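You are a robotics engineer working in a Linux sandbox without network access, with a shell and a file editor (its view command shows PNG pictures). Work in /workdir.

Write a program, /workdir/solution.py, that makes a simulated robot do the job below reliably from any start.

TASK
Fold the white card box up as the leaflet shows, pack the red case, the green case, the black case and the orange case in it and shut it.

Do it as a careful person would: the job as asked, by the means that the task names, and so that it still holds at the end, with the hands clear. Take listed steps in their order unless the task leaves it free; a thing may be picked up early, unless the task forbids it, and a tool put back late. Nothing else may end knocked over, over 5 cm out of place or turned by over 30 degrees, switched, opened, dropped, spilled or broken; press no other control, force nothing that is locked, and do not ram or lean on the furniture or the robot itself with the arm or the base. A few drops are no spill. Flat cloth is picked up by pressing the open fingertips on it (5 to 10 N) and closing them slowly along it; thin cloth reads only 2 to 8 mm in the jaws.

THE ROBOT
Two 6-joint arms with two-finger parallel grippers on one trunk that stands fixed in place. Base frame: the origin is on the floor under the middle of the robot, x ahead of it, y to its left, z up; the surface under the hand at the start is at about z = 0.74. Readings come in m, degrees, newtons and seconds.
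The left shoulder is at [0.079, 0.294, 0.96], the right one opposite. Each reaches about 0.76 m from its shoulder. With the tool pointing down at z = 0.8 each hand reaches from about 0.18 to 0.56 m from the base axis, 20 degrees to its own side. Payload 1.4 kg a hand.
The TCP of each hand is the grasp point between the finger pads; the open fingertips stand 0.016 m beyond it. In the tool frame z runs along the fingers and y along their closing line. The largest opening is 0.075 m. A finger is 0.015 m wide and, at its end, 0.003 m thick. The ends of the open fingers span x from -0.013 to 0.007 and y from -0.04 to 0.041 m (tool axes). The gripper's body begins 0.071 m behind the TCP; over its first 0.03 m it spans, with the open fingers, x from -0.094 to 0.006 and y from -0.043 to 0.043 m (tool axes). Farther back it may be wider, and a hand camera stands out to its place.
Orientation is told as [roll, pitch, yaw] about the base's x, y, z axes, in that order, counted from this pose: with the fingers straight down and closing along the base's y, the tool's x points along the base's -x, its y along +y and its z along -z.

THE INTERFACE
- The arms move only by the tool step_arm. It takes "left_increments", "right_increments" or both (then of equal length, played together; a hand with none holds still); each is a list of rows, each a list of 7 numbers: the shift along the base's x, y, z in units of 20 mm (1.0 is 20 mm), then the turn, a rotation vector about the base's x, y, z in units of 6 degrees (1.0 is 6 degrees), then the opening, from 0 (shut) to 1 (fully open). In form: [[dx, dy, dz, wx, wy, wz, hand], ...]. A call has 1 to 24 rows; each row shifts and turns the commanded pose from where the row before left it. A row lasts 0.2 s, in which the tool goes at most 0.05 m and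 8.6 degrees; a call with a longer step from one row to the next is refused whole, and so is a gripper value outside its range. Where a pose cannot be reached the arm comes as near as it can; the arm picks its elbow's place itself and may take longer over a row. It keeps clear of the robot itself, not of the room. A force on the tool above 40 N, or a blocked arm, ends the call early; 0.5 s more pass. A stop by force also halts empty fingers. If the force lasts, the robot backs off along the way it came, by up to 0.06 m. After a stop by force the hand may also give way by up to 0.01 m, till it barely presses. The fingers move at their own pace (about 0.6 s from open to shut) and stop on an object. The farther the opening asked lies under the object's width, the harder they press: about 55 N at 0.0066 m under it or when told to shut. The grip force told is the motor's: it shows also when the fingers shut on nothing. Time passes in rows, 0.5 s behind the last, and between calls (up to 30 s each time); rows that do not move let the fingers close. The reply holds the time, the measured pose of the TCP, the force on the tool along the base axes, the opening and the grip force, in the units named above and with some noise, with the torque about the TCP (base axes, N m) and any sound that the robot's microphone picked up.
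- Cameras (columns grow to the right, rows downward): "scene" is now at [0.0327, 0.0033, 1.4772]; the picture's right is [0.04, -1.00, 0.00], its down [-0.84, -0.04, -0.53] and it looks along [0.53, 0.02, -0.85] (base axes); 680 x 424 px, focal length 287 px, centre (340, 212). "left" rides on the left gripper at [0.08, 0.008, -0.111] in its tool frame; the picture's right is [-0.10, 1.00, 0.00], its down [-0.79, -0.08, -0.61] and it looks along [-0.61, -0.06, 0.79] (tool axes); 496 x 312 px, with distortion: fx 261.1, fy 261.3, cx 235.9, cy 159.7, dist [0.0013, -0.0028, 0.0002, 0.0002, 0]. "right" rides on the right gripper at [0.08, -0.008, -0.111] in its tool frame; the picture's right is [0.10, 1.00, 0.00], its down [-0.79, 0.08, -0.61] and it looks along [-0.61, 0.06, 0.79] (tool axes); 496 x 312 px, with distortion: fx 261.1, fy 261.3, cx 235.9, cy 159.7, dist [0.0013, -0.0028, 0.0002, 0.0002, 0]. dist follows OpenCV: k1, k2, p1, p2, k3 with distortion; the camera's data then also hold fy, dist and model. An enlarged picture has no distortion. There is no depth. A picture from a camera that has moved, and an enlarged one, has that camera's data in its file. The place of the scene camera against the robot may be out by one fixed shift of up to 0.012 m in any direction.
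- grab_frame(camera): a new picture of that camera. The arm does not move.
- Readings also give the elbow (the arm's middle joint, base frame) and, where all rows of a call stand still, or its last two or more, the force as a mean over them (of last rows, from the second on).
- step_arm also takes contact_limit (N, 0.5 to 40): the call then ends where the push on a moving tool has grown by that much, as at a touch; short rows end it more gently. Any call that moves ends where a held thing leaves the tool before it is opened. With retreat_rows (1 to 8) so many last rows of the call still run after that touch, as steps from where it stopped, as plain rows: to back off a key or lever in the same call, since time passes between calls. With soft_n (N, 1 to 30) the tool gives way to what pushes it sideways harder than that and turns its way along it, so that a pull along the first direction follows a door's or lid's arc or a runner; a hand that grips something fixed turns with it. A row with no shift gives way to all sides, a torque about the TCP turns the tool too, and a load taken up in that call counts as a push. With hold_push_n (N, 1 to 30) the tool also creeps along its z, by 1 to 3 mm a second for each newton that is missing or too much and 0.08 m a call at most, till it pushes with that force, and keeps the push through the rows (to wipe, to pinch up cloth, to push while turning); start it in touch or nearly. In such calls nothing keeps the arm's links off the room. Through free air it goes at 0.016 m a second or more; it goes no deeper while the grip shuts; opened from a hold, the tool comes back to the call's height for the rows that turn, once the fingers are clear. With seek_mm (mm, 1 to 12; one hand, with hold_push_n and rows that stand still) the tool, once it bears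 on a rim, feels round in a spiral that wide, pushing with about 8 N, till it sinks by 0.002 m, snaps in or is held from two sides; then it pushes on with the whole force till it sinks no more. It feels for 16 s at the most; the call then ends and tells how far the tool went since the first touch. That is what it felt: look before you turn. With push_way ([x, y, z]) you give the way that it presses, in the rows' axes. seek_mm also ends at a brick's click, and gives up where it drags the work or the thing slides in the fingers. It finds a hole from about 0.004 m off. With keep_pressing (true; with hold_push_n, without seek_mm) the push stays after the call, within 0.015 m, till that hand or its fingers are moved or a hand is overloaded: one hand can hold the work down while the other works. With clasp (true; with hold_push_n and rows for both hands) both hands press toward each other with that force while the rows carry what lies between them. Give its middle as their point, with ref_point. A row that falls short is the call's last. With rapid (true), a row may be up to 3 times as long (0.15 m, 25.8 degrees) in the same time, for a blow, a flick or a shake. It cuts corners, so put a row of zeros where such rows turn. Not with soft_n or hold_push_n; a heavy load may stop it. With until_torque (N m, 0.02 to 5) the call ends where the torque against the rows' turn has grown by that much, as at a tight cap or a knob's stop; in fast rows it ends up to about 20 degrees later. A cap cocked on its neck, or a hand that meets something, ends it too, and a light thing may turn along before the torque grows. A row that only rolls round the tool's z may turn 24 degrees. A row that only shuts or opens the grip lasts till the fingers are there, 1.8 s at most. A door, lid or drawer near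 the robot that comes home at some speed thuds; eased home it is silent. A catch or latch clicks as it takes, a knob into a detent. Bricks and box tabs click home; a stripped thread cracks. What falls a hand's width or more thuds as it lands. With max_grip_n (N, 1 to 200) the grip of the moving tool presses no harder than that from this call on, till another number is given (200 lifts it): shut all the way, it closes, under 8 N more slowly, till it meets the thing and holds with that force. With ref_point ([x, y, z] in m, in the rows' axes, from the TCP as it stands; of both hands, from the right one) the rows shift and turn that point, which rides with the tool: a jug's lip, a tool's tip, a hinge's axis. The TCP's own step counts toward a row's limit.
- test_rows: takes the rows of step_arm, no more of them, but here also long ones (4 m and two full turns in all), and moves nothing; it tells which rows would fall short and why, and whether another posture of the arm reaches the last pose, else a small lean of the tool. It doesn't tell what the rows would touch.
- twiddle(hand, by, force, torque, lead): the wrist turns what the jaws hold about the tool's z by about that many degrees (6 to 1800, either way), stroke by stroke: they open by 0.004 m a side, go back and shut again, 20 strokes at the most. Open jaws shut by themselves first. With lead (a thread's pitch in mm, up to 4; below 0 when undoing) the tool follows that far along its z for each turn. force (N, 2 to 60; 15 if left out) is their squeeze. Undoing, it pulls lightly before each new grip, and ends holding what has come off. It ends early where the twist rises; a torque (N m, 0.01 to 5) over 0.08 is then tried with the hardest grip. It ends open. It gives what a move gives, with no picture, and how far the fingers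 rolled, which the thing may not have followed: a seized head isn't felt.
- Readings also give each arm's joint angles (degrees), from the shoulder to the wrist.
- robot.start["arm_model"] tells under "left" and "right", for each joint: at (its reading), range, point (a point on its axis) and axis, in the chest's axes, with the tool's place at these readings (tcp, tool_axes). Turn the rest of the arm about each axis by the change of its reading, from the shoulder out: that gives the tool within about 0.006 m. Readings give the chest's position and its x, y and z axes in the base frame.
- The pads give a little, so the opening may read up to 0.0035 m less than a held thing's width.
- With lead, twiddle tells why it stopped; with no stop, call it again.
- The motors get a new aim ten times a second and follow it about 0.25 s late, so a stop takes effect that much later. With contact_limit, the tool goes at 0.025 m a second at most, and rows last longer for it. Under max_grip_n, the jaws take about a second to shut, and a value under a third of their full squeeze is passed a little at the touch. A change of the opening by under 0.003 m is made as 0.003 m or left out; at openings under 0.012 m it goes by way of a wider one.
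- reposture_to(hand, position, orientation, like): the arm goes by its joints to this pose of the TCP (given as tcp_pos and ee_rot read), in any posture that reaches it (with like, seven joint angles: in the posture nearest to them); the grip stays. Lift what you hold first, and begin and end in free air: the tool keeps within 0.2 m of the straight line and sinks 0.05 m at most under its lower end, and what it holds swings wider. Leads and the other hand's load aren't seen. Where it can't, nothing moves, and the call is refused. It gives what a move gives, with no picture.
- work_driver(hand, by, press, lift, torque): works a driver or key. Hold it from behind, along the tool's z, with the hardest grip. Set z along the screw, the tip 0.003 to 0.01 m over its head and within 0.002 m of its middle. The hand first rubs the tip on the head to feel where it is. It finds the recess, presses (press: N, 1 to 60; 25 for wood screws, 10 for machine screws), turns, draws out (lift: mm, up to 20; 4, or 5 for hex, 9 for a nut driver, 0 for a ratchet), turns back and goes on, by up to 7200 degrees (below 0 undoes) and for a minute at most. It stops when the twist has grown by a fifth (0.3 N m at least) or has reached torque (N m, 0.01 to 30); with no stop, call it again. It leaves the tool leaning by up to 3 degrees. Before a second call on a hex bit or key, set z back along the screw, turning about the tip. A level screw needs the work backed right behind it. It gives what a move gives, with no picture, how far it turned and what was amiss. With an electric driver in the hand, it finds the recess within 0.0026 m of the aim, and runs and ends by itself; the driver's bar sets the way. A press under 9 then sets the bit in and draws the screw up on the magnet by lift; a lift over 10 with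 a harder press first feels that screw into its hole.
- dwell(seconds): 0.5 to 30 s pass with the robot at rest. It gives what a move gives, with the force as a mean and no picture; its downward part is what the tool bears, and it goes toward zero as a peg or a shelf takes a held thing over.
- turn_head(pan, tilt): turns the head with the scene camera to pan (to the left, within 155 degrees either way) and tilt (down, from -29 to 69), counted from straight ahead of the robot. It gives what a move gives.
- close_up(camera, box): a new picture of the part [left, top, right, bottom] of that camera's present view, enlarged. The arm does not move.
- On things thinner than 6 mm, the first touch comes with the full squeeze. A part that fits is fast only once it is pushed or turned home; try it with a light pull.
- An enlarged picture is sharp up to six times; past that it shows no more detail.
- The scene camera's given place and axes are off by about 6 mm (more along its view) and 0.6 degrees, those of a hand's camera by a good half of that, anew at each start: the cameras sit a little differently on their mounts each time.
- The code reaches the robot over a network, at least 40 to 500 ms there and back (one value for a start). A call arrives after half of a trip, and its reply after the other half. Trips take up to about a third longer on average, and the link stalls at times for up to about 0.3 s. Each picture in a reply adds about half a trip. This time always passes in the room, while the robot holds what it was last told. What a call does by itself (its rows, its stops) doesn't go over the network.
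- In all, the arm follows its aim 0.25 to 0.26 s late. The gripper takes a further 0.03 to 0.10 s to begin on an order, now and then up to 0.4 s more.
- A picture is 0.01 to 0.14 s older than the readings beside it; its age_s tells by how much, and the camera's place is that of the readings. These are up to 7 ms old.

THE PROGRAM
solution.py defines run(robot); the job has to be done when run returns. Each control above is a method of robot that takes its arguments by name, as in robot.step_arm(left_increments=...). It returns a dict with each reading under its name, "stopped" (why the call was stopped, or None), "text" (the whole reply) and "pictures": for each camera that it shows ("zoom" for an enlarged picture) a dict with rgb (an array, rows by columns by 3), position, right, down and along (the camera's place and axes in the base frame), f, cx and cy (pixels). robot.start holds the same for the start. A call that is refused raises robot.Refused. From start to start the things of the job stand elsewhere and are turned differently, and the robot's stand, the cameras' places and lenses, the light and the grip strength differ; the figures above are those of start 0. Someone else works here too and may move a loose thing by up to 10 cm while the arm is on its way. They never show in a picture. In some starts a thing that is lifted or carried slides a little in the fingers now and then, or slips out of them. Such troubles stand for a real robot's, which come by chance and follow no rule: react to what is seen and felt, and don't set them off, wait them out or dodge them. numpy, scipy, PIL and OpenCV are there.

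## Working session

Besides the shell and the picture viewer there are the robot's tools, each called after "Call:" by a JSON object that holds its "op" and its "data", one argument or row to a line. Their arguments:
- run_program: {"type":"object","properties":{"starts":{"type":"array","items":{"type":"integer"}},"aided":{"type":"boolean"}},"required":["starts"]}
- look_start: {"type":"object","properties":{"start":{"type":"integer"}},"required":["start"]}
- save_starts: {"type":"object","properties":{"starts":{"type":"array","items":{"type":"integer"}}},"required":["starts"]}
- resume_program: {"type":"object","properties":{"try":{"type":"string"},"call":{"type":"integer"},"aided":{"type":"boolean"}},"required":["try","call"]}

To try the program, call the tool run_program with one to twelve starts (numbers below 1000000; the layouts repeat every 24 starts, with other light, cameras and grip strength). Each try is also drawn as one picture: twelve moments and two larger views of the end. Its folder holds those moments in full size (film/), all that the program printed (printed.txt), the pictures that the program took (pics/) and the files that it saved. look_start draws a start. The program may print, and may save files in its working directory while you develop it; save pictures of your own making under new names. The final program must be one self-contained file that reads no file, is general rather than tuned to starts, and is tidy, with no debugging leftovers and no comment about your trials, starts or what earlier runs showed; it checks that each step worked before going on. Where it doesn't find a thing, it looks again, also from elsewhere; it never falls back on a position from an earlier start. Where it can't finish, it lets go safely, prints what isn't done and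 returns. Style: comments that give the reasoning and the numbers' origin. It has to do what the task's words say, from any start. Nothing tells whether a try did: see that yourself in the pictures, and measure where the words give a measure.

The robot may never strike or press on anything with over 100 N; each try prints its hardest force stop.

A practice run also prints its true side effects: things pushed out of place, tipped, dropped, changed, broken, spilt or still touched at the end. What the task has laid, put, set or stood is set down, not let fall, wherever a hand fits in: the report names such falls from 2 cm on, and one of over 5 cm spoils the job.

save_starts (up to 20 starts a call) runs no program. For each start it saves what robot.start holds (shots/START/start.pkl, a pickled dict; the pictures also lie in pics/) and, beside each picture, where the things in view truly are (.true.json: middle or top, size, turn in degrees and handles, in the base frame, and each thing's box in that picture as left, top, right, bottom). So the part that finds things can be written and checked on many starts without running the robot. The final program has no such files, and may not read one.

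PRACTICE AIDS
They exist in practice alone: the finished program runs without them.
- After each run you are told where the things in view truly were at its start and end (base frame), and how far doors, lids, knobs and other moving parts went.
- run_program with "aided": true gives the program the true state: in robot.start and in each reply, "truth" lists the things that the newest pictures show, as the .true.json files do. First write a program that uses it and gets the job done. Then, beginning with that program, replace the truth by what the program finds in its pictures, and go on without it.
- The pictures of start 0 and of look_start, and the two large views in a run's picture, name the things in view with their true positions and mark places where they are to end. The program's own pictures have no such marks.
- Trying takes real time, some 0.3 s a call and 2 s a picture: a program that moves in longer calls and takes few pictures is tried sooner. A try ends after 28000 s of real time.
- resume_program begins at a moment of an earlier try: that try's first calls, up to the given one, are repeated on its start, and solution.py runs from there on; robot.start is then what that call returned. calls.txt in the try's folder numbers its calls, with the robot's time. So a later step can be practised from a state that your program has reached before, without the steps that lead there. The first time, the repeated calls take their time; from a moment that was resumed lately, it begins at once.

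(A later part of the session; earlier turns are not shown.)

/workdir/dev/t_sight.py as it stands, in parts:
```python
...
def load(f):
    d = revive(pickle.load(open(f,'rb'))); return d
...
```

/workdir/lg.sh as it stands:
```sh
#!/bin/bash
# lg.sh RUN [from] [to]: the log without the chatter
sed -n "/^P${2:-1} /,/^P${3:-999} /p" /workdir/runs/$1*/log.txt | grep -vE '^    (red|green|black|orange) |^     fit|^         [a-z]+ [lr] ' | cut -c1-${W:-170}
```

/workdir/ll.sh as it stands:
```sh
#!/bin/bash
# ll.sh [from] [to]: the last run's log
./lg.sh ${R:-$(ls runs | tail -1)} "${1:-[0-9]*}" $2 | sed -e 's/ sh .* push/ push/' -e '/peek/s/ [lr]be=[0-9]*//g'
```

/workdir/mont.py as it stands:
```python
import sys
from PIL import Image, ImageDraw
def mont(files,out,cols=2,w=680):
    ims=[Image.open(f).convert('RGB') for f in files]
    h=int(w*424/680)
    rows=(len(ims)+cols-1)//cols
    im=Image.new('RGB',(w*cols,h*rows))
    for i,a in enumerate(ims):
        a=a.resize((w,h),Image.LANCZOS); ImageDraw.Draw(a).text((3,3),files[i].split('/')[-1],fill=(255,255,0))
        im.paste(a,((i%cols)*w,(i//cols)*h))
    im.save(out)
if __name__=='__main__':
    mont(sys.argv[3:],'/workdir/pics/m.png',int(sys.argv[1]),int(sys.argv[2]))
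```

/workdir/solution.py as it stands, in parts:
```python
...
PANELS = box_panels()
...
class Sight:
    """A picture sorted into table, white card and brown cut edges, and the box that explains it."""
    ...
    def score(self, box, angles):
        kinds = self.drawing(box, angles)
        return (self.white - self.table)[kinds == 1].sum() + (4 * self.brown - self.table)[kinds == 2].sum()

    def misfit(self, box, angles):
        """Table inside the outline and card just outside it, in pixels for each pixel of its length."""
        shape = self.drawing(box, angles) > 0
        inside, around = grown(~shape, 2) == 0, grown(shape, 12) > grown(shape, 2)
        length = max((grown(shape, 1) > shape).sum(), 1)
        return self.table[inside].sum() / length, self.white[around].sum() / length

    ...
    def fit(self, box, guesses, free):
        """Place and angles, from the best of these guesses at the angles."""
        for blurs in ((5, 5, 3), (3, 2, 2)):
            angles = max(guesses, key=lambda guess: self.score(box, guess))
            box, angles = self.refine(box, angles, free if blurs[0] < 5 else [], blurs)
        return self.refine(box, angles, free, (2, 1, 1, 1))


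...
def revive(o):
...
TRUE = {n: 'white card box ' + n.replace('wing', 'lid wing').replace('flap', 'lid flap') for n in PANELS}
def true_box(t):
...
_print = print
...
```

```bash
cd /workdir && R=093_start1 ./ll.sh 22 27 | cut -c1-170 | grep -v "fit " | sed -e 's/fw=.. wt=.. iw=.. //' | head -40; cat src/e_sight.py | sed -n 1,135p
```

```text
P22 call 717 t 1335 cpu 50: ['lid'] 0
  plan 0.0294 left {'flip': 1, 'lean': 0}
  check 0.0
     bw l [167.  12.] miss [-0.  0. -2.] push [0. 0.] gap 2.5
        peek 18 flap=43 ls=89 lfe=91 lw=93 rs=89 rw=93
     bw l [ 68. 154.] miss [-0. -1. -0.] push [-1.2  0.6] gap 2.5
        peek 19 lid=12 flap=42 ls=90 lfe=90 lw=93 rs=90 rw=93
     bw l [21. 94.] miss [ 1. -1. -4.] push [-2.2  0. ] gap 0.0
        peek 20 bw=60 lid=34 flap=47 lfe=90 lw=93 rs=90 rw=93
     bw l [14. 43.] miss [-4.  0. -1.] push [-1.3 -3. ] gap 75.0
        peek 21 bw=91 lid=53 flap=47 lfe=90 rw=93
     bw l [ 1. 32.] miss [-1.  2. -3.] push [-1. -3.] gap 66.3
        peek 22 bw=91 lid=69 flap=47 lw=93 rw=93
     bw l [ 3. 31.] miss [ 1.  1. -5.] push [-5. -3.] gap 66.5
        peek 23 bw=85 lid=78 flap=86 lw=93 rw=93
     fw r [-9. 57.] miss [3. 0. 3.] push [-5.2 -1.9] gap 0.0
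     bw l [ 2. 28.] miss [1. 2. 3.] push [-5.1 -5. ] gap 66.8
        peek 24 bw=85 lid=78 flap=86 lfe=90 rw=93
     bw l [ 1. 18.] miss [-0.  1. -4.] push [-1. -5.] gap 66.3
        peek 25 bw=86 lid=87 flap=40 lw=93 rw=93
     bw l [ 0. 14.] miss [-1.  2.  3.] push [-1. -8.] gap 66.8
        peek 26 bw=87 lid=89 flap=24 lfe=90 rw=93
 s24 (0.4214, 0.0199, 89.4) [ 0.4  0.9 -0.6] [0.01 0.59] bw=53 lid=119/52 flap=85/37 ls=90 lfe=90 lbe=92 lw=95 rs=90 rfe=90 rbe=90 rw=92
P23 call 761 t 1425 cpu 54: ['lid'] 1
  check 19.93
!! Trying again: the box has been moved
 s25 (0.4182, -0.0143, 87.6) [ 1.2  2.7 -1.4] [0.01 1.02] bw=57 lid=116/52 flap=91 ls=90 lfe=90 lbe=94 lw=95 rs=90 rfe=90 rbe=89 rw=82
P24 call 773 t 1449 cpu 55: ['lid'] 2
  check 21.45
!! Trying again: the box has been moved
 s26 (0.4106, -0.0519, 87.2) [ 0.6  3.9 -1.8] [0.03 1.52] iw=90 bw=59 lid=112 flap=90 ls=90 lfe=90 lbe=95 lw=97 rs=90 rfe=90 rbe=88 rw=74
P25 call 785 t 1473 cpu 56: ['lid'] 3
  check 25.84
!! Trying again: the box has been moved
 s27 (0.3982, -0.0942, 85.2) [ 1.4  8.  -2. ] [0.04 2.99] iw=90/85 bw=65 lid=107 flap=88 lfe=90 lbe=95 lw=97 rs=90 rfe=90 rbe=88 rw=69
P26 call 797 t 1499 cpu 57: ['lid'] 4
  check 0.04
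 s28 (0.3970, -0.1014, 87.3) [ 0.3  0.4 -0.1] [0.01 0.  ] iw=90/85 bw=42 lid=35 flap=43 lfe=90 lbe=89 lw=95 rs=90 rfe=90 rbe=91 rw=95
P27 call 806 t 1517 cpu 58: ['lid'] 5


# ---------------------------------------------------------------- seeing the box

def facets(name):
    """Corners, middles, outward normals and kinds (1 white, 2 brown cut edge) of a flat panel's facets."""
    outline, up = PANELS[name][3], np.array([0, 0, CARD / 2])
    creases = [PANELS[n][1:3] for n in PANELS if n != "floor" and name in (n, PANELS[n][0])]
    found = [(outline + s * up, s * unit(up), 1) for s in (1, -1)]
    for a, b in zip(outline, np.roll(outline, -1, 0)):
        normal = unit(np.cross(b - a, up))
        creased = any(abs((a - middle) @ out) + abs((b - middle) @ out) < 0.001 for middle, out in creases)
        found.append((np.array([a + up, b + up, b - up, a - up]), normal * np.sign(normal @ (a - outline.mean(0))), 2 - creased))
    corners, normals, kinds = zip(*found)
    starts = np.cumsum([0] + [len(c) for c in corners])
    return np.vstack(corners), starts, np.array([c.mean(0) for c in corners]), np.array(normals), kinds


FACETS = {name: facets(name) for name in PANELS}


def draw_box(shape, eye, to_pixel, box, angles):
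    """Paint the facets that face the eye, the lowest first, which is near enough from above."""
    canvas, found = np.zeros(shape, np.uint8), []
    for name, (corners, starts, middles, normals, kinds) in FACETS.items():
        R, t = folding(name, angles)
        middles, uv = middles @ R.T + t, np.round(to_pixel(box(corners @ R.T + t)) * 16).astype(np.int32)
        for i in np.nonzero(((box.local(eye) - middles) * (normals @ R.T)).sum(1) > 0)[0]:
            found.append((middles[i, 2], uv[starts[i]:starts[i + 1]], kinds[i]))
    for _, uv, kind in sorted(found, key=lambda facet: facet[0]):
        cv2.fillConvexPoly(canvas, uv, kind, shift=4)
    return canvas


def grown(mask, pixels):
    return cv2.dilate(mask.astype(np.uint8), cv2.getStructuringElement(cv2.MORPH_ELLIPSE, (2 * pixels + 1,) * 2))


def search_box(view, angles):
    """Slide and turn the box's outline over a top view: card inside it, table around it."""
    cell, half = 0.004, 72
    x, y = np.arange(-0.1, 1.0, cell), np.arange(-0.7, 0.7, cell)
    top = view.top_view(x, y, TABLE + CARD)
    table = blueness(top) > 0.17
    seen = (~table & (top[..., 0] > 2.0 * np.median(top[table][:, 0]))).astype(np.float32) - table
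    best = (-1, None)
    for yaw in rad(np.arange(0, 360, 3)):
        box = Frame(0.42, 0, yaw)
        shape = draw_box((2 * half + 1,) * 2, view.place,
                         lambda p: (view.ground(p, TABLE + CARD) - box.origin)[:, 1::-1] / cell + half, box, angles) > 0
        ring, band = grown(shape, 3) * ~shape, grown(~shape, 3) * shape
        pattern = (0.2 * shape / shape.sum() + 0.4 * band / band.sum() - 0.4 * ring / ring.sum()).astype(np.float32)
        _, score, _, (j, i) = cv2.minMaxLoc(cv2.matchTemplate(seen, pattern, cv2.TM_CCORR))
        if score > best[0]:
            best = (score, Frame(x[i + half], y[j + half], yaw))
    return best[1]


def align(difference, x, steps, blurs):
    """Gauss-Newton steps that shrink a blurred difference between a drawing and a picture.

    A number that changes nothing in the drawing keeps its value.
    """
    def blurred(x, blur):
        layers = cv2.resize(difference(x).astype(np.float32), None, fx=0.5, fy=0.5, interpolation=cv2.INTER_AREA)
        return cv2.GaussianBlur(layers, (0, 0), blur).ravel()

    for blur in blurs:
        moves = np.diag(steps) * blur * 0.7
        J = np.array([blurred(x + d, blur) - blurred(x - d, blur) for d in moves]) / 2
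        x = x - np.clip(np.linalg.solve(J @ J.T + 0.3 * np.eye(len(x)), J @ blurred(x, blur)), -3, 3) @ moves
    return x


class Sight:
    """A picture sorted into table, white card and brown cut edges, and the box that explains it."""

    def __init__(self, view):
        self.view, blue, red = view, blueness(view.smooth), view.smooth[..., 0]
        table, card = np.median(blue[blue > 0.2]), np.median(blue[red > np.percentile(red, 92)])
        self.table = np.clip((blue - card) / (table - card) * 3 - 1, 0, 1) * (view.smooth[..., 2] > view.smooth[..., 1])
        warm = cv2.GaussianBlur(np.maximum(card - blue, 0), (0, 0), 1)
        thin = cv2.morphologyEx(warm, cv2.MORPH_TOPHAT, cv2.getStructuringElement(cv2.MORPH_ELLIPSE, (11, 11)))
        self.brown = np.clip(thin / 0.1, 0, 1)
        bright = np.clip(red / np.median(red[blue > 0.2]) - 1.3, 0, 1)
        self.white = bright * (1 - self.table) * np.clip(1.5 - abs(blue - card) / 0.1, 0, 1)

    def drawing(self, box, angles):
        return draw_box(self.table.shape, self.view.place, lambda p: self.view.pixel(p) - 0.5, box, angles)

    def score(self, box, angles):
        kinds = self.drawing(box, angles)
        return (self.white - self.table)[kinds == 1].sum() + (4 * self.brown - self.table)[kinds == 2].sum()

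    def misfit(self, box, angles):
        """Table inside the outline and card just outside it, in pixels for each pixel of its length."""
        shape = self.drawing(box, angles) > 0
        inside, around = grown(~shape, 2) == 0, grown(shape, 12) > grown(shape, 2)
        length = max((grown(shape, 1) > shape).sum(), 1)
        return self.table[inside].sum() / length, self.white[around].sum() / length

    def refine(self, box, angles, free, blurs):
        # Other things say nothing about the outline, and a cut edge doesn't look brown beside the table.
        known = np.clip(self.table + self.white + self.brown, 0, 1)
        inland = 1.5 * (1 - cv2.dilate(self.table, np.ones((7, 7))))

        def difference(x):
            kinds = self.drawing(Frame(*x[:3]), {**angles, **dict(zip(free, x[3:]))})
            return np.dstack([known * ((kinds == 0) - self.table), inland * ((kinds == 2) - self.brown)])

        x = align(difference, np.r_[box.x, box.y, box.yaw, [angles.get(name, 0) for name in free]],
                  [0.001, 0.001, 0.008] + [2.0] * len(free), blurs)
        return Frame(*x[:3]), {**angles, **dict(zip(free, np.maximum(x[3:], 0)))}

    def fit(self, box, guesses, free):
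        """Place and angles, from the best of these guesses at the angles."""
        for blurs in ((5, 5, 3), (3, 2, 2)):
            angles = max(guesses, key=lambda guess: self.score(box, guess))
            box, angles = self.refine(box, angles, free if blurs[0] < 5 else [], blurs)
        return self.refine(box, angles, free, (2, 1, 1, 1))


# ---------------------------------------------------------------- seeing the cases
# Colours as shares of red, green and blue, once the picture is balanced on the table's colour.

CASE, CASE_HEIGHT = 0.038, 0.018
TABLE_COLOUR = np.array([0.29, 0.41, 0.57])
SHARES = {"red": (0.585, 0.205, 0.21), "green": (0.24, 0.47, 0.29), "black": (0.33, 0.33, 0.34), "orange": (0.53, 0.315, 0.155)}
CASE_CORNERS = np.array(list(product((-CASE / 2, CASE / 2), (-CASE / 2, CASE / 2), (0, CASE_HEIGHT))))


def likeness(rgb, name, tint=0.0):
    """From 0 to 1, how much each pixel looks like this case; its sides take a tint from the table."""
    table = (blueness(rgb) > 0.2) & (rgb[..., 2] > rgb[..., 1])
    rgb = rgb / np.median(rgb[table], axis=0) * TABLE_COLOUR
```

```bash
cd /workdir && python3 mont.py 3 440 runs/093_start1/s24.png runs/093_start3/s24.png runs/093_start1/p23.png runs/093_start1/p26.png runs/093_start1/s28.png runs/093_start4/s23.png; sed -n 135,215p src/e_sight.py; ls dev
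```

```text
    rgb = rgb / np.median(rgb[table], axis=0) * TABLE_COLOUR
    total = rgb.sum(-1) + 1e-3
    off, bluer = rgb / total[..., None] - SHARES[name], TABLE_COLOUR / TABLE_COLOUR.sum() - SHARES[name]
    off = np.linalg.norm(off - np.clip(off @ bluer / (bluer @ bluer), -tint / 2, tint)[..., None] * bluer, axis=-1)
    return np.clip(2.2 - off / 0.035, 0, 1) * (np.clip((1.35 - total) / 0.25, 0, 1) if name == "black" else 1)


def search_case(view, name):
    """The middles of the likeliest patches of this colour and of a case's size."""
    cell = 0.002
    x, y = np.arange(0.12, 0.9, cell), np.arange(-0.54, 0.54, cell)
    like = likeness(view.top_view(x, y, TABLE + 0.012), name)
    radius = np.hypot(*np.mgrid[-18:19, -18:19]) * cell
    disc, ring = radius < 0.018, (radius > 0.03) & (radius < 0.036)
    match = cv2.filter2D(like.astype(np.float32), -1, disc / disc.sum() - 1.2 * ring / ring.sum())
    for _ in range(3):
        _, score, _, (j, i) = cv2.minMaxLoc(match)
        log('   ', name, round(score, 2), round(x[i], 3), round(y[j], 3))  #dev
        if score > 0.3:
            yield Frame(x[i], y[j], 0)
        cv2.circle(match, (j, i), 16, 0, -1)


def fit_case(view, name, guess):
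    """The place and turn of a case, or None if it isn't about where it is guessed to be."""
    def drawing(x):
        hull = cv2.convexHull(np.round((view.pixel(Frame(*x, guess.base)(CASE_CORNERS)) - 0.5) * 16).astype(np.int32))
        return cv2.fillConvexPoly(np.zeros(view.rgb.shape[:2], np.uint8), hull, 1, shift=4)

    # The gold print is filled in, and what lies over 25 mm from the expected outline is left out.
    size = np.linalg.norm(view.pixel(guess(0.001, 0, 0)) - view.pixel(guess(0, 0.001, 0))) / np.sqrt(2)
    x = np.array([guess.x, guess.y, guess.yaw])
    like = likeness(view.smooth, name, 0.25) * grown(drawing(x), int(25 * size))
    parts, count = ndi.label(ndi.binary_fill_holes(cv2.morphologyEx(like, cv2.MORPH_CLOSE, np.ones((int(3 * size) | 1,) * 2)) > 0.5))
    if count == 0:
        return None
    patch = (parts == np.argmax(ndi.sum(drawing(x), parts, range(1, count + 1))) + 1).astype(np.float32)
    x = align(lambda x: drawing(x) - patch, x, [0.001, 0.001, 1e-6], (6, 6, 4))
    x[2] = min(rad(np.arange(0, 90, 10)), key=lambda yaw: abs(drawing([*x[:2], yaw]) - patch).sum())
    x = align(lambda x: drawing(x) - patch, x, [0.001, 0.001, 0.04], (3, 2, 1, 1))
    wrong = abs(drawing(x) - patch).sum() / max(drawing(x).sum(), 1)
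    log('    fit', name, Frame(*x), round(wrong, 2))  #dev
    return Frame(*x, guess.base) if wrong < 0.22 and drawing(x).any() else None


# ---------------------------------------------------------------- seeing what else is there

class Surroundings:
    """Where the table is bare or holds only the box and the cases, and what stands on the rest."""

    CELL = 0.005

    def __init__(self, view, box, angles, cases):
        x, y = np.arange(0.05, 0.95, self.CELL), np.arange(-0.62, 0.62, self.CELL)
        self.corner = np.array([x[0], y[0]])

        def cell(points):
            return (view.ground(points, TABLE)[:, :2] - self.corner)[:, ::-1] / self.CELL

        top = view.top_view(x, y, TABLE)
        table = (blueness(top) > 0.15) & (top[..., 2] > top[..., 1])
        ours = draw_box(table.shape, view.place, cell, box, angles)
        for case in cases:
            cv2.circle(ours, tuple(cell(case(0, 0, 0.009)[None])[0].round().astype(int).tolist()), 6, 1, -1)
        parts, _ = ndi.label(table)
        table = parts == np.bincount(parts[parts > 0]).argmax()
        bare = table | (grown(ours, 3) > 0)
        self.front = x[np.argmax(table[:, abs(y) < 0.4].mean(1) > 0.25)]
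        bare[x < self.front + 0.015] = True
        taken = cv2.morphologyEx(1 - bare.astype(np.uint8), cv2.MORPH_OPEN, np.ones((2, 2))) > 0
        self.free = ndi.distance_transform_edt(~taken) * self.CELL
        # A thing can be no taller than its picture allows: the point above its rim must be taken too.
        rim = np.argwhere(taken & (grown(~taken, 1) > 0))[::2] * self.CELL + self.corner
        points = np.vstack([np.c_[rim, np.full(len(rim), TABLE + z)] for z in (0.008, 0.03, 0.055, 0.08, 0.11)])
        self.points = points[(self.clearance(view.ground(points, TABLE)) < 0.004) & (abs(points[:, 1] + 0.02) < 0.48) & (points[:, 0] < 0.82)]

    def clearance(self, points):
        i, j = ((np.atleast_2d(points)[:, :2] - self.corner) / self.CELL).T
        return ndi.map_coordinates(self.free, [i, j], order=1)
cal10.pkl
e1.py
e2.py
e3.py
fake.py
kin.py
lib.py
probe_s.pkl
rect.npy
rob.py
slot.py
t1.py
t2.py
t_blk.py
t_cal.py
t_cal2.py
t_cal3.py
t_cal4.py
t_cal5.py
t_cal6.py
t_cal7.py
t_cal8.py
t_col.py
t_kp.py
t_probe.py
t_probe2.py
t_rect.py
t_see.py
t_sight.py
t_sight2.py
t_sight3.py
t_tip.py
tops.py
vis.py
```

View /workdir/pics/m.png

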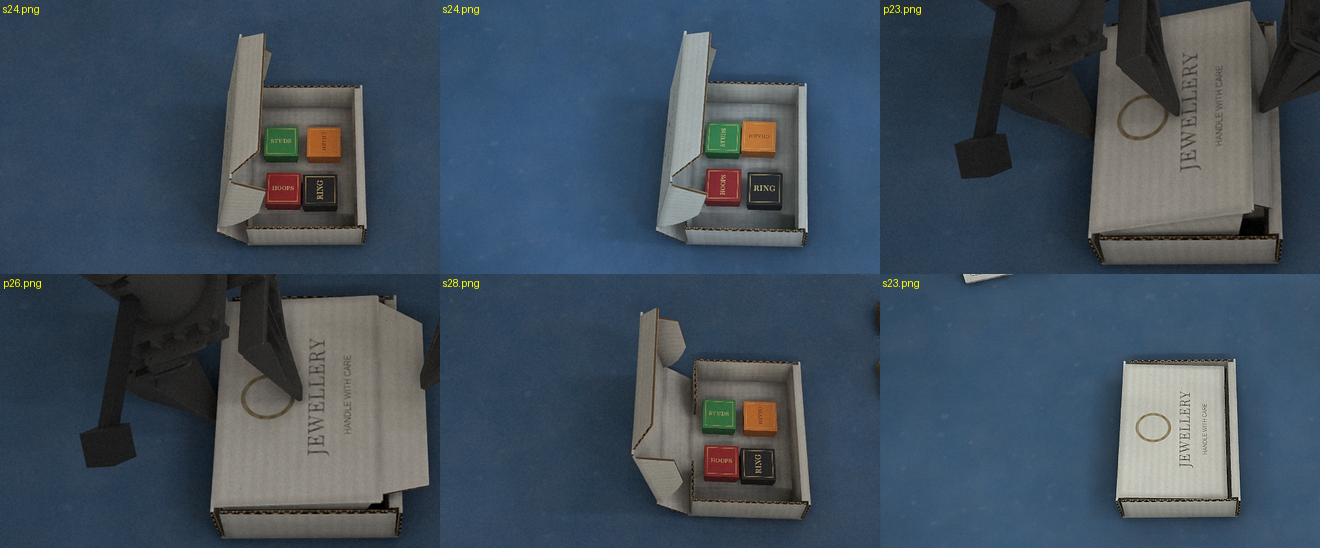

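```bash
cd /workdir && cat > dev/t_fit.py <<'EOF'
import sys, pickle, time
sys.path.insert(0, '/workdir')
import solution as S
from solution import *
S.log = lambda *a: None
for f in sys.argv[1:]:
    d = revive(pickle.load(open(f'/workdir/runs/{f}.pkl', 'rb')))
    box, guesses, free = d['prior']
    s = Sight(d['view'])
    t = {n: o['now'] for n in PANELS for o in d['truth'] if o['name'] == TRUE[n] and 'now' in o}
    K = ('back wall', 'lid', 'flap')
    S._print(f, 'true', [t.get(k) for k in K], true_box(d['truth'])[0], 'prior', box, free)
    for g in guesses:
        t0 = time.process_time()
        b, a = s.fit(box, [g], free)
        S._print([round(g[k]) for k in K], round(s.score(box, g)), '->', [round(a[k]) for k in K], round(s.score(b, a)), np.round(s.misfit(b, a), 2), round(time.process_time() - t0, 2))
EOF
python3 dev/t_fit.py 093_start1/s24 093_start3/s24
```

```text
093_start1/s24 true [None, 52.0, 37.1] (0.4210, 0.0190, 90.0) prior (0.4205, 0.0247, 89.7) ['back wall', 'flap', 'left back ear', 'left wing', 'lid', 'right back ear', 'right wing']
[90, 66, 43] 16435 -> [71, 103, 7] 27050 [0.04 1.27] 0.85
[0, 0, 43] -21613 -> [17, 0, 94] -10631 [28.4  0.7] 0.89
[25, 0, 43] -23346 -> [69, 0, 53] 11307 [14.55  0.82] 0.93
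[46, 0, 43] -14669 -> [84, 0, 36] 24401 [3.62 1.19] 0.88
[46, 30, 43] 3861 -> [69, 25, 10] 31682 [0.3  0.91] 0.9
[50, 45, 43] 20458 -> [51, 51, 42] 36944 [0. 0.] 0.94
[70, 55, 43] 21470 -> [49, 55, 76] 32780 [0.54 0.23] 0.88
[85, 70, 85] 18832 -> [52, 115, 86] 28771 [0.24 0.58] 0.86
[88, 82, 85] 20494 -> [53, 119, 80] 29003 [0.   0.58] 0.91
[88, 93, 85] 22029 -> [53, 119, 85] 28981 [0.01 0.59] 0.9
093_start3/s24 true [None, 50.8, None] (0.3770, 0.0130, 89.0) prior (0.3766, 0.0195, 89.4) ['back wall', 'flap', 'left back ear', 'left wing', 'lid', 'right back ear', 'right wing']
[90, 66, 40] 15995 -> [73, 101, 6] 27541 [0.05 1.24] 0.9
[0, 0, 40] -25431 -> [2, 0, 79] -15053 [30.72  0.97] 0.86
[25, 0, 40] -27687 -> [72, 0, 52] 12728 [13.79  0.85] 0.88
[46, 0, 40] -19017 -> [85, 0, 36] 25622 [3.06 1.17] 0.85
[46, 30, 40] 1281 -> [70, 25, 2] 32172 [0.32 0.81] 0.91
[50, 45, 40] 18184 -> [53, 49, 43] 37656 [0. 0.] 0.91
[70, 55, 40] 21269 -> [51, 52, 76] 33671 [0.41 0.23] 0.89
[85, 70, 85] 18464 -> [52, 115, 89] 29475 [0.17 0.57] 0.86
[88, 82, 85] 19901 -> [54, 118, 83] 29642 [0.   0.58] 0.88
[88, 93, 85] 21186 -> [54, 118, 84] 29629 [0.   0.59] 0.9
```

```bash
cd /workdir && R=093_start0 ./ll.sh 5 14 | cut -c1-190 | grep -v "fit \|check" | sed -e 's/cpu [0-9]*//' | head -44; ./lg.sh 093_start0 7 9 | grep peek
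```

```text
P5 call 200 t 248 : ['left front ear'] 0
  plan 0.0382 right {'flip': -1, 'pitch': -10}
 s7 (0.4275, -0.0001, -179.7) [ 0.5 -0.1  0.3] [0.   0.03] ls=70 lfe=86 rs=70
P6 call 217 t 281 : ['right front ear'] 0
  plan 0.04 left {'flip': -1, 'pitch': 0}
 s8 (0.4265, 0.0014, -179.2) [ 0.5  0.4 -0.2] [0.01 0.02] ls=69 lfe=87 rs=69 rfe=90
P7 call 233 t 313 : ['left back ear'] 0
  plan 0.0357 right {'flip': -1, 'pitch': 30}
 s9 (0.4262, 0.0014, -179.0) [ 0.2  0.4 -0. ] [0.   0.02] ls=70 lfe=88 lbe=2 rs=69 rfe=90
P8 call 251 t 349 : ['left back ear'] 1
  plan 0.0357 right {'flip': -1, 'pitch': 30}
 s10 (0.4263, 0.0017, -179.1) [ 1.3  0.7 -0.1] [0.   0.01] ls=70 lfe=88 lbe=1 rs=69 rfe=90
P9 call 269 t 382 : ['left back ear'] 2
  plan 0.0357 right {'flip': -1, 'pitch': 30}
 s11 (0.4256, 0.0013, -179.3) [ 0.6  0.3 -0.3] [0.   0.01] ls=71 lfe=86 lbe=2 rs=68 rfe=91
P10 call 287 t 415 : ['left back ear'] 3
  plan 0.0357 right {'flip': -1, 'pitch': 30}
 s12 (0.4258, 0.0018, -179.2) [ 0.8 -0.2 -0.2] [0.01 0.01] ls=70 lfe=87 lbe=1 rs=68 rfe=92
P11 call 304 t 449 : ['left back ear'] 4
  plan 0.0357 right {'flip': -1, 'pitch': 30}
 s13 (0.4258, 0.0018, -179.2) [ 0.8 -0.2 -0.2] [0.01 0.  ] ls=71 lfe=87 lbe=91 rs=68 rfe=92
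P12 call 321 t 482 : ['right back ear'] 0
  plan 0.0358 left {'flip': -1, 'pitch': 30}
 s14 (0.4257, 0.0027, -178.9) [0.7 0.7 0.1] [0.01 0.01] ls=69 lfe=89 lbe=90 rs=71 rfe=91 rbe=7
P13 call 338 t 515 : ['right back ear'] 1
  plan 0.0358 left {'flip': -1, 'pitch': 30}
 s15 (0.4258, 0.0017, -179.4) [ 0.8 -0.3 -0.4] [0.01 0.01] ls=71 lfe=87 lbe=91 rs=69 rfe=92 rbe=89
P14 call 353 t 546 : ['wall top'] 0
```

```bash
cd /workdir && R=093_start0 ./ll.sh 17 19 | cut -c1-250 | grep -v "fit \|check" | sed -e 's/cpu [0-9]*//' | sed -n '/P18/,$p' | head -14;  R=093_start0 ./ll.sh 17 18 | grep "^ s"
```

```text
P18 call 454 t 695 : ['front wall'] 0
  plan 0.0291 right {'flip': -1, 'lean': 0}
     fw r [18. 39.] miss [-0. -0. -0.] push [-1. -6.] gap 42.6
        peek 6 fw=81 wt=78 iw=5 ls=74 lfe=116 rs=74 rfe=116
     fw r [17. 38.] miss [-1. -0. -1.] push [-1. -6.] gap 42.4
        peek 7 fw=81 wt=79 iw=6 ls=85 lfe=88 rs=74 rfe=118
       left hand would fall short: row 21, 22 (row 21: the arm would meet the other arm; short by 0.005 m and 0.0 degrees; another posture of the arm reaches the last pos
     fw r [16. 37.] miss [-2. -0. -2.] push [-1. -6.] gap 42.6
        peek 8 fw=81 wt=80 iw=7 ls=86 lfe=88 rs=85 rfe=92
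     fw r [-1. 37.] miss [-1. -1. -5.] push [-2. -6.] gap 33.5
        peek 9 fw=90 wt=83 iw=8 ls=88 lfe=99 rs=88 rfe=104
     fw r [ 3. 37.] miss [ 1. -4. 34.] push [ 0. -4.] gap 33.0
        peek 10 fw=91 wt=89 iw=19 ls=91 lfe=99 rs=92 rfe=102
     fw r [-5. 33.] miss [-1. -1. 30.] push [ 0. -2.] gap 13.0
 s19 (0.3771, 0.0283, 91.5) [2.1 0.3 0.5] [0.2 0. ] fw=28 wt=42 iw=6 ls=70 lfe=88 lbe=90 rs=72 rfe=92 rbe=88
```

```bash
cd /workdir && sed -n '/^P18/,$p' runs/093_start0/log.txt | sed -e 's/ sh .* push/ push/' -e '/peek/s/ [lr]be=[0-9]*//g' | sed -n '15,40p' | cut -c1-150 | uniq -c -w 50; echo; R=093_start2 ./ll.sh 13 15 | cut -c1-150 | grep -v "fit \|check" | uniq -w 50; for s in 1 3 4; do echo start $s; grep -A14 "\['front wall'\]" runs/093_start$s/log.txt | grep peek | sed -e '/peek/s/ [lr]be=[0-9]*//g' | sed -n '1p;4,5p'; grep "   press" runs/093_start$s/log.txt | tail -1; done
```

```text
      1      fw r [-5. 33.] miss [-1. -1. 30.] push [ 0. -2.] gap 13.0
      1         peek 11 fw=89 wt=95 iw=63 ls=90 lfe=90 rs=90 rfe=90
      1      fw r [4. 4.] miss [2. 1. 0.] push [ 0. -4.] gap 32.5
      1         peek 12 fw=88 wt=86 iw=66 ls=89 lfe=89 rs=89 rfe=89
      1      fw r [-7.  3.] miss [-3.  4.  0.] push [ 0. -2.] gap 8.3
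      1         peek 13 fw=90 wt=70 iw=110 bw=-1 ls=88 lfe=90 rs=88 rfe=90
      1        left hand would fall short: row 22 (row 22: the arm would meet the other arm; short by 0.018 m and 0.0 degrees; another posture of the arm reac
      2        left hand would fall short: row 21, 22 (row 21: the arm would meet the other arm; short by 0.006 m and 1.0 degrees; another posture of the arm 
      1 !! Trying again: there is no room for the left hand
      1  s20 (0.3980, 0.0216, 92.4) [129.6 371.2   2.7] [71.58  0.  ] fw=107/88 wt=105/69 iw=83/90 ls=117/88 lfe=95 lbe=90 rs=131/88 rfe=99/89 rbe=111/86
      1  s21 (0.3264, -0.2143, -85.8) [  58.   135.3 -175.4] [1.67 5.88] fw=41/88 wt=62/69 iw=60/90 ls=35/88 lfe=79 lbe=101/88 rs=84/88 rfe=55/89 rbe=120/86
      1  s22 (0.3209, -0.3752, 86.1) [ 52.5 -25.6  -3.6] [0.14 4.91] fw=28/88 wt=0/69 iw=7/90 ls=92/88 lfe=81/89 lbe=95/88 rs=37/88 rfe=91 rbe=88
      1  s23 (0.2640, -0.2229, -36.0) [  -4.4  126.7 -125.7] [2.43 4.84] fw=80/88 wt=69 iw=25/90 ls=38/88 lfe=87 lbe=82/88 rs=79/88 rfe=95/89 rbe=76/86
      1    << 515 step_arm heard: thud
      1  s24 (0.3152, -0.2894, 90.1) [ 8.3 -1.8 -0.1] [0.45 2.34] fw=35/50 wt=27/48 iw=66/58 ls=63/74 lfe=96/85 lbe=89 rs=63/73 rfe=84/86 rbe=93/86
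      1     red 0.92 0.394 0.388
      1     green 1.0 0.472 0.316
      1     black 0.79 0.5 -0.222
      1     fit black (0.4940, -0.2229, 48.0) 0.13
      1     orange 0.17 0.524 -0.32
      1     orange 0.01 0.546 -0.296
      1     orange 0.0 0.524 -0.222
      1     orange 0.17 0.524 -0.32
      1     orange 0.0 0.546 -0.296
      1     orange 0.0 0.528 -0.398

P13 call 389 t 577 cpu 28: ['front wall'] 0
  plan 0.0291 right {'flip': -1, 'lean': 0}
     fw r [19. 40.] miss [1. 1. 1.] push [-1. -6.] gap 42.5
        peek 6 fw=77 wt=77 iw=6 ls=72 lfe=110 rs=70 rfe=112
     fw r [18. 40.] miss [-0.  1.  1.] push [-1. -6.] gap 42.5
        peek 7 fw=78 wt=78 iw=6 ls=84 lfe=90 rs=71 rfe=114
     fw r [17. 39.] miss [-1.  0. -0.] push [-1. -6.] gap 42.5
        peek 8 fw=77 wt=80 iw=7 ls=84 lfe=90 rs=84 rfe=89
     fw r [-3. 38.] miss [-4. -0. -4.] push [-2. -6.] gap 33.1
        peek 9 fw=90 wt=82 iw=9 ls=88 lfe=107 rs=88 rfe=105
     fw r [-1. 39.] miss [-2. -3. 37.] push [ 0. -4.] gap 33.1
        peek 10 fw=91 wt=88 iw=14 ls=92 lfe=108 rs=92 rfe=107
     fw r [-9. 47.] miss [-5.  1. 44.] push [ 0. -2.] gap 0.0
        peek 11 fw=88 wt=84 iw=9 ls=88 lfe=104 rs=88 rfe=104
     fw r [18. 47.] miss [16. -2. 43.] push [ 0. -4.] gap 33.1
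        peek 12 fw=91 wt=83 iw=8 ls=88 lfe=107 rs=88 rfe=107
     fw r [-10.  46.] miss [-6.  1. 43.] push [ 0. -2.] gap 0.0
        peek 13 fw=89 wt=85 iw=8 ls=88 lfe=105 rs=88 rfe=104
     fw r [15. 46.] miss [13. -1. 43.] push [ 0. -4.] gap 33.1
        peek 14 fw=91 wt=82 iw=11 ls=88 lfe=106 rs=88 rfe=106
     fw r [-10.  47.] miss [-6.  2. 44.] push [ 0. -2.] gap 0.0
        peek 15 fw=88 wt=83 iw=9 ls=88 lfe=104 rs=88 rfe=104
!! Trying again: the inner wall doesn't go down
 s15 (0.4206, 0.0464, 91.6) [ 2.6  0.4 -0.4] [0.49 0.07] fw=51 wt=43 iw=51 ls=69 lfe=90 lbe=91 rs=73 rfe=91 rbe=89
P14 call 438 t 670 cpu 33: ['front wall'] 1
  plan 0.0291 right {'flip': -1, 'lean': 0}
     fw r [15. 40.] miss [-4.  2.  1.] push [-1. -6.] gap 44.5
        peek 16 fw=88 wt=62 iw=13 ls=73 lfe=114 rs=73 rfe=114
     fw r [15. 39.] miss [-3.  2.  0.] push [-1. -6.] gap 44.5
        peek 17 fw=86 wt=65 iw=14 ls=85 lfe=90 rs=74 rfe=116
     fw r [17. 37.] miss [-2.  1. -2.] push [-1. -6.] gap 44.5
        peek 18 fw=82 wt=74 iw=16 ls=85 lfe=88 rs=85 rfe=89
     fw r [-0. 38.] miss [-1.  0. -4.] push [-2. -6.] gap 33.1
        peek 19 fw=91 wt=76 iw=19 ls=87 lfe=99 rs=87 rfe=99
     fw r [1. 5.] miss [-1.  1.  2.] push [ 0. -4.] gap 33.9
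        peek 20 fw=90 wt=97 iw=49 ls=90 lfe=91 rs=90 rfe=91
     fw r [-8.  6.] miss [-4.  5.  3.] push [ 0. -2.] gap 8.6
        peek 21 fw=90 wt=70 iw=110 bw=-1 ls=88 lfe=90 rs=88 rfe=90
       left hand would fall short: row 22 (row 22: the arm would meet the other arm; short by 0.004 m and 0.0 degrees; another posture of the arm reac
   press 10 [-70.    46.35  48.24] False
        peek 22 fw=90 wt=70 iw=110 bw=-1 ls=88 lfe=90 rs=88 rfe=90
   press 16 [-69.68  47.19  48.48] False
        peek 23 fw=90 wt=71 iw=110 bw=-1 ls=88 lfe=90 rs=88 rfe=90
   press 21 [-70.1   50.5   47.08] False
        peek 24 fw=90 wt=71 iw=110 ls=88 lfe=90 rs=88 rfe=90
   press 25 [-70.58  50.85  47.22] False
        peek 25 fw=90 wt=71 iw=109 ls=88 lfe=90 rs=88 rfe=90
   press 28 [-70.12  52.31  43.44] False
        peek 26 fw=90 wt=71 iw=109 ls=88 lfe=90 rs=88 rfe=90
   press 31 [-70.4   52.97  43.04] False
        peek 27 fw=90 wt=71 iw=109 ls=88 lfe=90 rs=88 rfe=90
 s16 (0.4202, 0.0488, 91.9) [ 2.2 -1.2 -0.1] [0. 0.] fw=90 wt=96 iw=94 ls=88 lfe=94 lbe=90 rs=90 rfe=90 rbe=88
P15 call 498 t 778 cpu 38: ['right wing'] 0
start 1
        peek 6 fw=87 wt=73 iw=5 ls=75 lfe=119 rs=75 rfe=119
        peek 9 fw=91 wt=84 iw=8 ls=88 lfe=98 rs=88 rfe=98
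        peek 10 fw=91 wt=98 iw=47 ls=91 lfe=92 rs=91 rfe=92
   press 31 [-70.9   71.62  45.42] False
start 3
        peek 6 fw=80 wt=79 iw=5 ls=74 lfe=116 rs=73 rfe=117
        peek 9 fw=89 wt=87 iw=8 ls=89 lfe=101 rs=89 rfe=101
        peek 10 fw=91 wt=98 iw=47 ls=90 lfe=93 rs=90 rfe=93
   press 16 [-71.05  48.68  48.89] True
start 4
        peek 6 fw=83 wt=74 iw=5 ls=73 lfe=114 rs=72 rfe=115
        peek 9 fw=91 wt=83 iw=9 ls=88 lfe=99 rs=88 rfe=99
        peek 10 fw=90 wt=98 iw=47 ls=91 lfe=92 rs=91 rfe=92
   press 25 [-69.28  68.2   43.36] True
```

```bash
cd /workdir && for s in 1 3 4; do echo start $s; grep -A32 "\['front wall'\]" runs/093_start$s/log.txt | sed -n '14,40p' | sed '/^ s/,$d' | sed -e 's/ sh .* push/ push/' -e '/peek/s/ [lr][bf]e=[0-9]*//g' | cut -c1-110 | tr -s ' ' | paste -sd' ' ; done; python3 mont.py 3 440 runs/093_start2/p27.png runs/093_start1/p17.png runs/093_start3/p13.png
```

```text
start 1
 fw r [-8. 4.] miss [-4. 1. 1.] push [ 0. -2.] gap 8.5  peek 11 fw=90 wt=71 iw=109 ls=88 rs=88  press 10 [-69.72 62.94 50.24] False  peek 12 fw=90 wt=74 iw=107 ls=88 rs=88  press 16 [-70.92 65.28 50. ] False  peek 13 fw=90 wt=78 iw=102 ls=88 rs=88  press 21 [-70.69 68.05 49.18] False  peek 14 fw=90 wt=78 iw=102 ls=88 rs=88  press 25 [-70.83 69.31 48.56] False  peek 15 fw=90 wt=78 iw=102 ls=88 rs=88  press 28 [-70.21 70.9 45.45] False  peek 16 fw=90 wt=78 iw=102 ls=88 rs=88  press 31 [-70.9 71.62 45.42] False  peek 17 fw=90 wt=78 iw=102 ls=88 rs=88  << 445 step_arm heard: click, click
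start 3
 fw r [-6. 4.] miss [-2. 2. 1.] push [ 0. -2.] gap 8.6  peek 11 fw=90 wt=70 iw=110 bw=-1 ls=88 rs=88  press 10 [-70.68 47.97 50.04] False  peek 12 fw=90 wt=73 iw=108 ls=88 rs=88  << 409 step_arm heard: click, click  press 16 [-71.05 48.68 48.89] True  peek 13 fw=90 wt=81 iw=100 ls=89 rs=89
start 4
 fw r [-8. 4.] miss [-4. 2. 1.] push [ 0. -2.] gap 8.4  peek 11 fw=90 wt=71 iw=109 bw=-1 ls=88 rs=88  press 10 [-69.22 63.55 47.59] False  peek 12 fw=90 wt=72 iw=108 bw=-1 ls=88 rs=88  press 16 [-68.18 65.59 46.81] False  peek 13 fw=90 wt=74 iw=107 ls=88 rs=88  press 21 [-69.25 66.93 45.83] False  peek 14 fw=90 wt=79 iw=101 ls=89 rs=89  << 428 step_arm heard: click, click  press 25 [-69.28 68.2 43.36] True  peek 15 fw=90 wt=80 iw=100 ls=89 rs=89
```

View /workdir/pics/m.png

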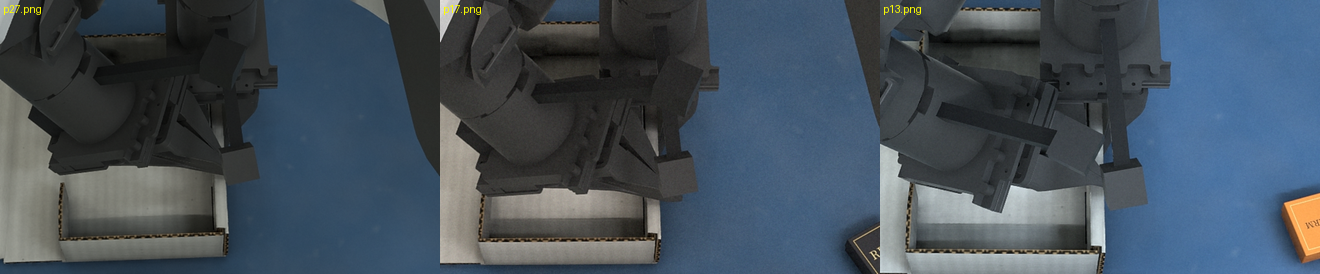

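```bash
cd /workdir && f(){ R=$1 ./ll.sh $2 $3 | grep -v "fit \|check" | sed -e 's/cpu [0-9]*//; s/ gap.*//; s/miss //; s/push //; s/\. / /g; s/\.\]/]/g' | tr -s ' ' | cut -c1-150; }; f 093_start2 1 4 | awk '/^ ls/{n++; if(n%3)next} {print}' | paste -sd' ' | sed 's/ls [lr] //g; s/ P/\nP/g'; echo; f 093_start4 2 4 | awk '/^ ls/{n++; if(n%3)next} {print}' | paste -sd' ' | sed 's/ls [lr] //g; s/ P/\nP/g';  echo; f 093_start3 15 17 | awk '/^ lw/{n++; if(n%3)next} {print}' | paste -sd' ' | sed 's/lw [lr] //g; s/ P/\nP/g'; echo; f 093_start2 17 19 | awk '/^ lw/{n++; if(n%3)next} {print}' | paste -sd' ' | sed 's/lw [lr] //g; s/ P/\nP/g'
```

```text
P1 call 63 t 68 : ['left side'] 0  plan 0.0286 right {'flip': -1, 'lean': 0}  [-34 35] [-75 15 33] [-11.2 1.9]  s3 (0.4906, -0.0684, 129.7) [ 1.4 -0.6 -0.2] [0.03 0.06] ls=9
P2 call 102 t 125 : ['left side'] 1  plan 0.0286 right {'flip': -1, 'lean': 0}  [40 8] [-3 0 1] [-11.1 1.6]  [37 12] [-4 0 -2] [-11.2 0 ]  [36 14] [-4 1 -3] [-11.1 0 ]  [17 8] [-24 5 5] [-5 -0.3]  s4 (0.4977, -0.0619, 130.9) [ 1.7 0.1 -0.1] [0.04 0.02] ls=34
P3 call 136 t 168 : ['left side'] 2  plan 0.0286 right {'flip': -1, 'lean': 0}  s5 (0.4978, -0.0619, 130.9) [ 1.8 0.1 -0.1] [0.05 0.01] ls=70
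P4 call 173 t 212 : ['right side'] 0

P2 call 79 t 116 : ['left side'] 0  plan 0.0286 left {'flip': -1, 'lean': 0}  s4 (0.4400, -0.0806, 26.6) [-2 -0.6 -0.4] [0.12 0.05] ls=4
P3 call 117 t 182 : ['left side'] 1  plan 0.0286 left {'flip': -1, 'lean': 0}  [47 4] [ 4 -1 -0] [-11 1.5]  [46 10] [ 4 -1 -1] [-11.3 1.2]  [46 11] [ 5 -1 -4] [-11.2 1.4]  [44 17] [ 5 -1 -2] [-11.1 2.2]  [-19 25] [-1 -2 2] [-3.8 -3 ]  s5 (0.4412, -0.0819, 26.5) [-1.8 -0.9 -0.5] [0.15 0.08] ls=69
P4 call 172 t 262 : ['right side'] 0

P15 call 470 t 824 : ['left wing'] 0  plan 0.0245 left {'flip': 1, 'lean': 0}  [40 6] [ 7 -1 -2] [-11.9 1.1]  [40 9] [ 7 -1 -3] [-11.9 1.4]  [-34 24] [-22 -0 5] [-2.6 -1.8]  s17 (0.3766, 0.0213, 89.7) [ 0.6 1.3 -0.3] [0 0] fw=90 wt=90 iw=90 ls=90 lfe=90 lbe=91 lw=4/0 rs=90 rfe=90 rbe=92 rw=94
P16 call 505 t 887 : ['left wing'] 1  plan 0.0254 left {'flip': 1, 'lean': 0}  [41 5] [ 7 -2 -2] [-11.8 1.9]  [41 9] [ 8 -2 -2] [-11.9 1.7]  [40 11] [ 8 -2 -3] [-11.8 1.7]  [39 14] [ 8 -2 -2] [-11.6 2.3]  s18 (0.3768, 0.0210, 89.4) [ 0.8 1 -0.6] [0 0] fw=90 wt=90 iw=90 ls=90 lfe=90 lbe=91 lw=94 rs=90 rfe=90 rbe=92 rw=94
P17 call 559 t 972 : ['flap'] 0

P17 call 560 t 871 : ['left wing'] 0  plan 0.0252 left {'flip': 1, 'lean': 0}  [43 4] [ 9 -5 -2] [-11.8 2.3]  [42 6] [ 9 -5 -3] [-11.9 2.7]  [43 8] [10 -5 -3] [-11.9 3.9]  [42 9] [ 9 -5 -4] [-11.8 4.8]  [40 14] [ 9 -5 -1] [-11.7 5 ]  s19 (0.4415, 0.0522, 90.5) [ 1.5 -0.8 -0.5] [0 0] fw=90 wt=90 iw=90 ls=90 lfe=90 lbe=90 lw=46 rs=90 rfe=90 rbe=88 rw=92
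P18 call 615 t 950 : ['left wing'] 1  plan 0.0251 left {'flip': 1, 'lean': 0}  s20 (0.4415, 0.0519, 90.3) [ 1.5 -1.1 -0.7] [0 0] fw=90 wt=90 iw=90 ls=90 lfe=90 lbe=90 lw=93 rs=90 rfe=90 rbe=87 rw=93
P19 call 651 t 1011 : ['flap'] 0
```

```bash
cd /workdir && g(){ ./lg.sh $1 $2 $3 | grep -v "fit \|check\|^ s\|^P\|plan" | sed -e 's/ gap.*//; s/miss //; s/push //; s/\. / /g; s/\.\]/]/g' | tr -s ' ' | cut -c6-70 | paste -sd';'; echo; }; g 093_start2 1 2; g 093_start2 2 3;  g 093_start4 2 3; g 093_start3 15 16; g 093_start2 17 18
```

```text
 [44 3] [ 1 1 -1] sh 0.0 -0.9 [-11 1.5]; [44 4] [ 1 1 -3] sh 0.0 -0.9 [-11.2 1.4]; [-34 35] [-75 15 33] sh 0.0 -0.9 [-11.2 1.9]; [-61 65] [-94 17 54] sh -4.2 -0.9 [-10.4 3.8]

 [46 3] [ 3 -0 -1] sh 0.0 -1.1 [-11 1.5]; [40 8] [-3 0 1] sh 0.0 -1.1 [-11.1 1.6]; [38 10] [-3 0 -1] sh 0.0 -1.1 [-11.3 0.2]; [38 11] [-3 0 -3] sh 0.0 -1.1 [-11.3 -0.2]; [37 12] [-4 0 -2] sh 0.0 -1.1 [-11.2 0 ]; [37 13] [-4 1 -2] sh 0.0 -1.1 [-11.2 0.1]; [36 14] [-4 1 -2] sh 0.0 -1.1 [-11.2 0.1]; [36 14] [-4 1 -3] sh 0.0 -1.1 [-11.1 0 ]; [35 18] [-5 0 -0] sh 0.0 -1.1 [-11.1 0.6]; [31 23] [-8 0 4] sh 0.0 -1.1 [-11 0.1]; [17 8] [-24 5 5] sh -6.0 -1.1 [-5 -0.3]

 [-58 52] [-99 -6 56] sh 0.0 -0.7 [-11 1.5]; [-80 88] [-114 -10 82] sh 1.3 -0.7 [-11.2 4 ]

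 [41 3] [ 7 -1 -0] sh 0.0 -0.3 [-11.6 1.6]; [41 5] [ 7 -1 -2] sh 0.0 -0.3 [-11.8 1.3]; [40 6] [ 7 -1 -2] sh 0.0 -0.3 [-11.9 1.1]; [40 7] [ 7 -1 -3] sh 0.0 -0.3 [-11.9 1 ]; [40 8] [ 7 -1 -3] sh 0.0 -0.3 [-11.9 1.2]; [40 9] [ 7 -1 -3] sh 0.0 -0.3 [-11.9 1.4]; [40 10] [ 7 -1 -2] sh 0.0 -0.3 [-11.8 1.6]; [-82 64] [-111 16 60] sh 0.0 -0.3 [-11.8 1.7]; [-34 24] [-22 -0 5] sh 4.7 -0.3 [-2.6 -1.8]

 [43 2] [ 9 -5 -2] sh 0.0 -2.4 [-11.6 1.6]; [43 3] [ 9 -5 -3] sh 0.0 -2.4 [-11.7 1.9]; [43 4] [ 9 -5 -2] sh 0.0 -2.4 [-11.8 2.3]; [43 5] [ 9 -5 -3] sh 0.0 -2.4 [-11.8 2.2]; [43 6] [ 9 -5 -3] sh 0.0 -2.4 [-11.9 2.7]; [42 6] [ 9 -5 -3] sh 0.0 -2.4 [-11.9 2.7]; [43 6] [ 9 -5 -4] sh 0.0 -2.4 [-11.9 3.2]; [43 7] [ 9 -5 -3] sh 0.0 -2.4 [-11.9 3.9]; [43 8] [10 -5 -3] sh 0.0 -2.4 [-11.9 3.9]; [42 8] [ 9 -5 -3] sh 0.0 -2.4 [-11.9 4.2]; [42 9] [ 9 -5 -3] sh 0.0 -2.4 [-11.9 4.6]; [42 9] [ 9 -5 -4] sh 0.0 -2.4 [-11.8 4.8]; [42 11] [ 9 -5 -2] sh 0.0 -2.4 [-11.8 5.4]; [41 12] [10 -5 -2] sh 0.0 -2.4 [-11.7 5 ]; [40 14] [ 9 -5 -1] sh 0.0 -2.4 [-11.7 5 ]; [-42 28] [-33 -2 8] sh 6.0 -2.4 [-4.1 -2.1]
```

```bash
cd /workdir && sed -n '/^P20/,$p' runs/093_start2/log.txt | grep -E "^P|green|seen|aside|!!|fit red" | head -42 | cut -c1-100 | tr -s ' ' | paste -sd';' ; ls runs/093_start2/pics | tail -3; ls runs/093_start2/film
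```

```text
P20 call 695 t 1068 cpu 48: ['red'] 0; fit red (0.4955, 0.3868, -1.2) 0.12; seen red (0.4989, 0.3855, -0.4) (0.4955, 0.3868, -1.2); green 1.0 0.738 0.074;P21 call 715 t 1099 cpu 49: ['green'] 0; green 0.99 0.684 0.086; fit green (0.6836, 0.0859, 80.5) 0.09;P22 call 729 t 1122 cpu 50: ['green'] 1; green 0.99 0.684 0.086; fit green (0.6836, 0.0857, 80.5) 0.09;P23 call 740 t 1141 cpu 51: ['green'] 2; green 0.99 0.682 0.086; fit green (0.6842, 0.0856, 80.5) 0.09;P24 call 752 t 1161 cpu 52: ['green'] 3; green 0.93 0.668 0.092; fit green (0.6691, 0.0920, 1.1) 0.14;P25 call 764 t 1180 cpu 54: ['green'] 4; green 0.97 0.616 0.102; fit green (0.6185, 0.1024, 6.1) 0.14;P26 call 778 t 1204 cpu 55: ['green'] 5; fit green (0.6194, 0.1003, -3.1) 0.09; seen green (0.6185, 0.1024, 6.1) (0.6194, 0.1003, -3.1); green 0.75 0.234 0.238; fit green (0.2374, 0.2327, 7.2) 1.23; green 0.55 0.236 -0.064; fit green (0.2276, -0.0643, 29.0) 2.24; green 0.5 0.236 -0.006; fit green (0.2290, -0.0065, 51.1) 2.14; green 0.75 0.236 0.24; fit green (0.2302, 0.2303, 2.7) 1.21; green 0.58 0.236 -0.064; fit green (0.2271, -0.0642, 29.9) 2.25; green 0.5 0.236 -0.006; fit green (0.2291, -0.0067, 41.6) 2.15; green 0.48 0.246 -0.052; fit green (0.2302, -0.0523, 20.2) 1.77; green 0.28 0.244 0.004; green 0.27 0.258 0.258; green 0.94 0.476 0.05; fit green (0.4799, 0.0449, 40.1) 0.54; green 0.74 0.246 0.028; fit green (0.2307, 0.0289, 50.7) 1.72
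996_left.png
999_zoom.json
999_zoom.png
00_0s.png
01_156s.png
02_508s.png
03_845s.png
04_1141s.png
05_1255s.png
06_1318s.png
07_1366s.png
08_1397s.png
09_1414s.png
10_1446s.png
11_1475s.png
```

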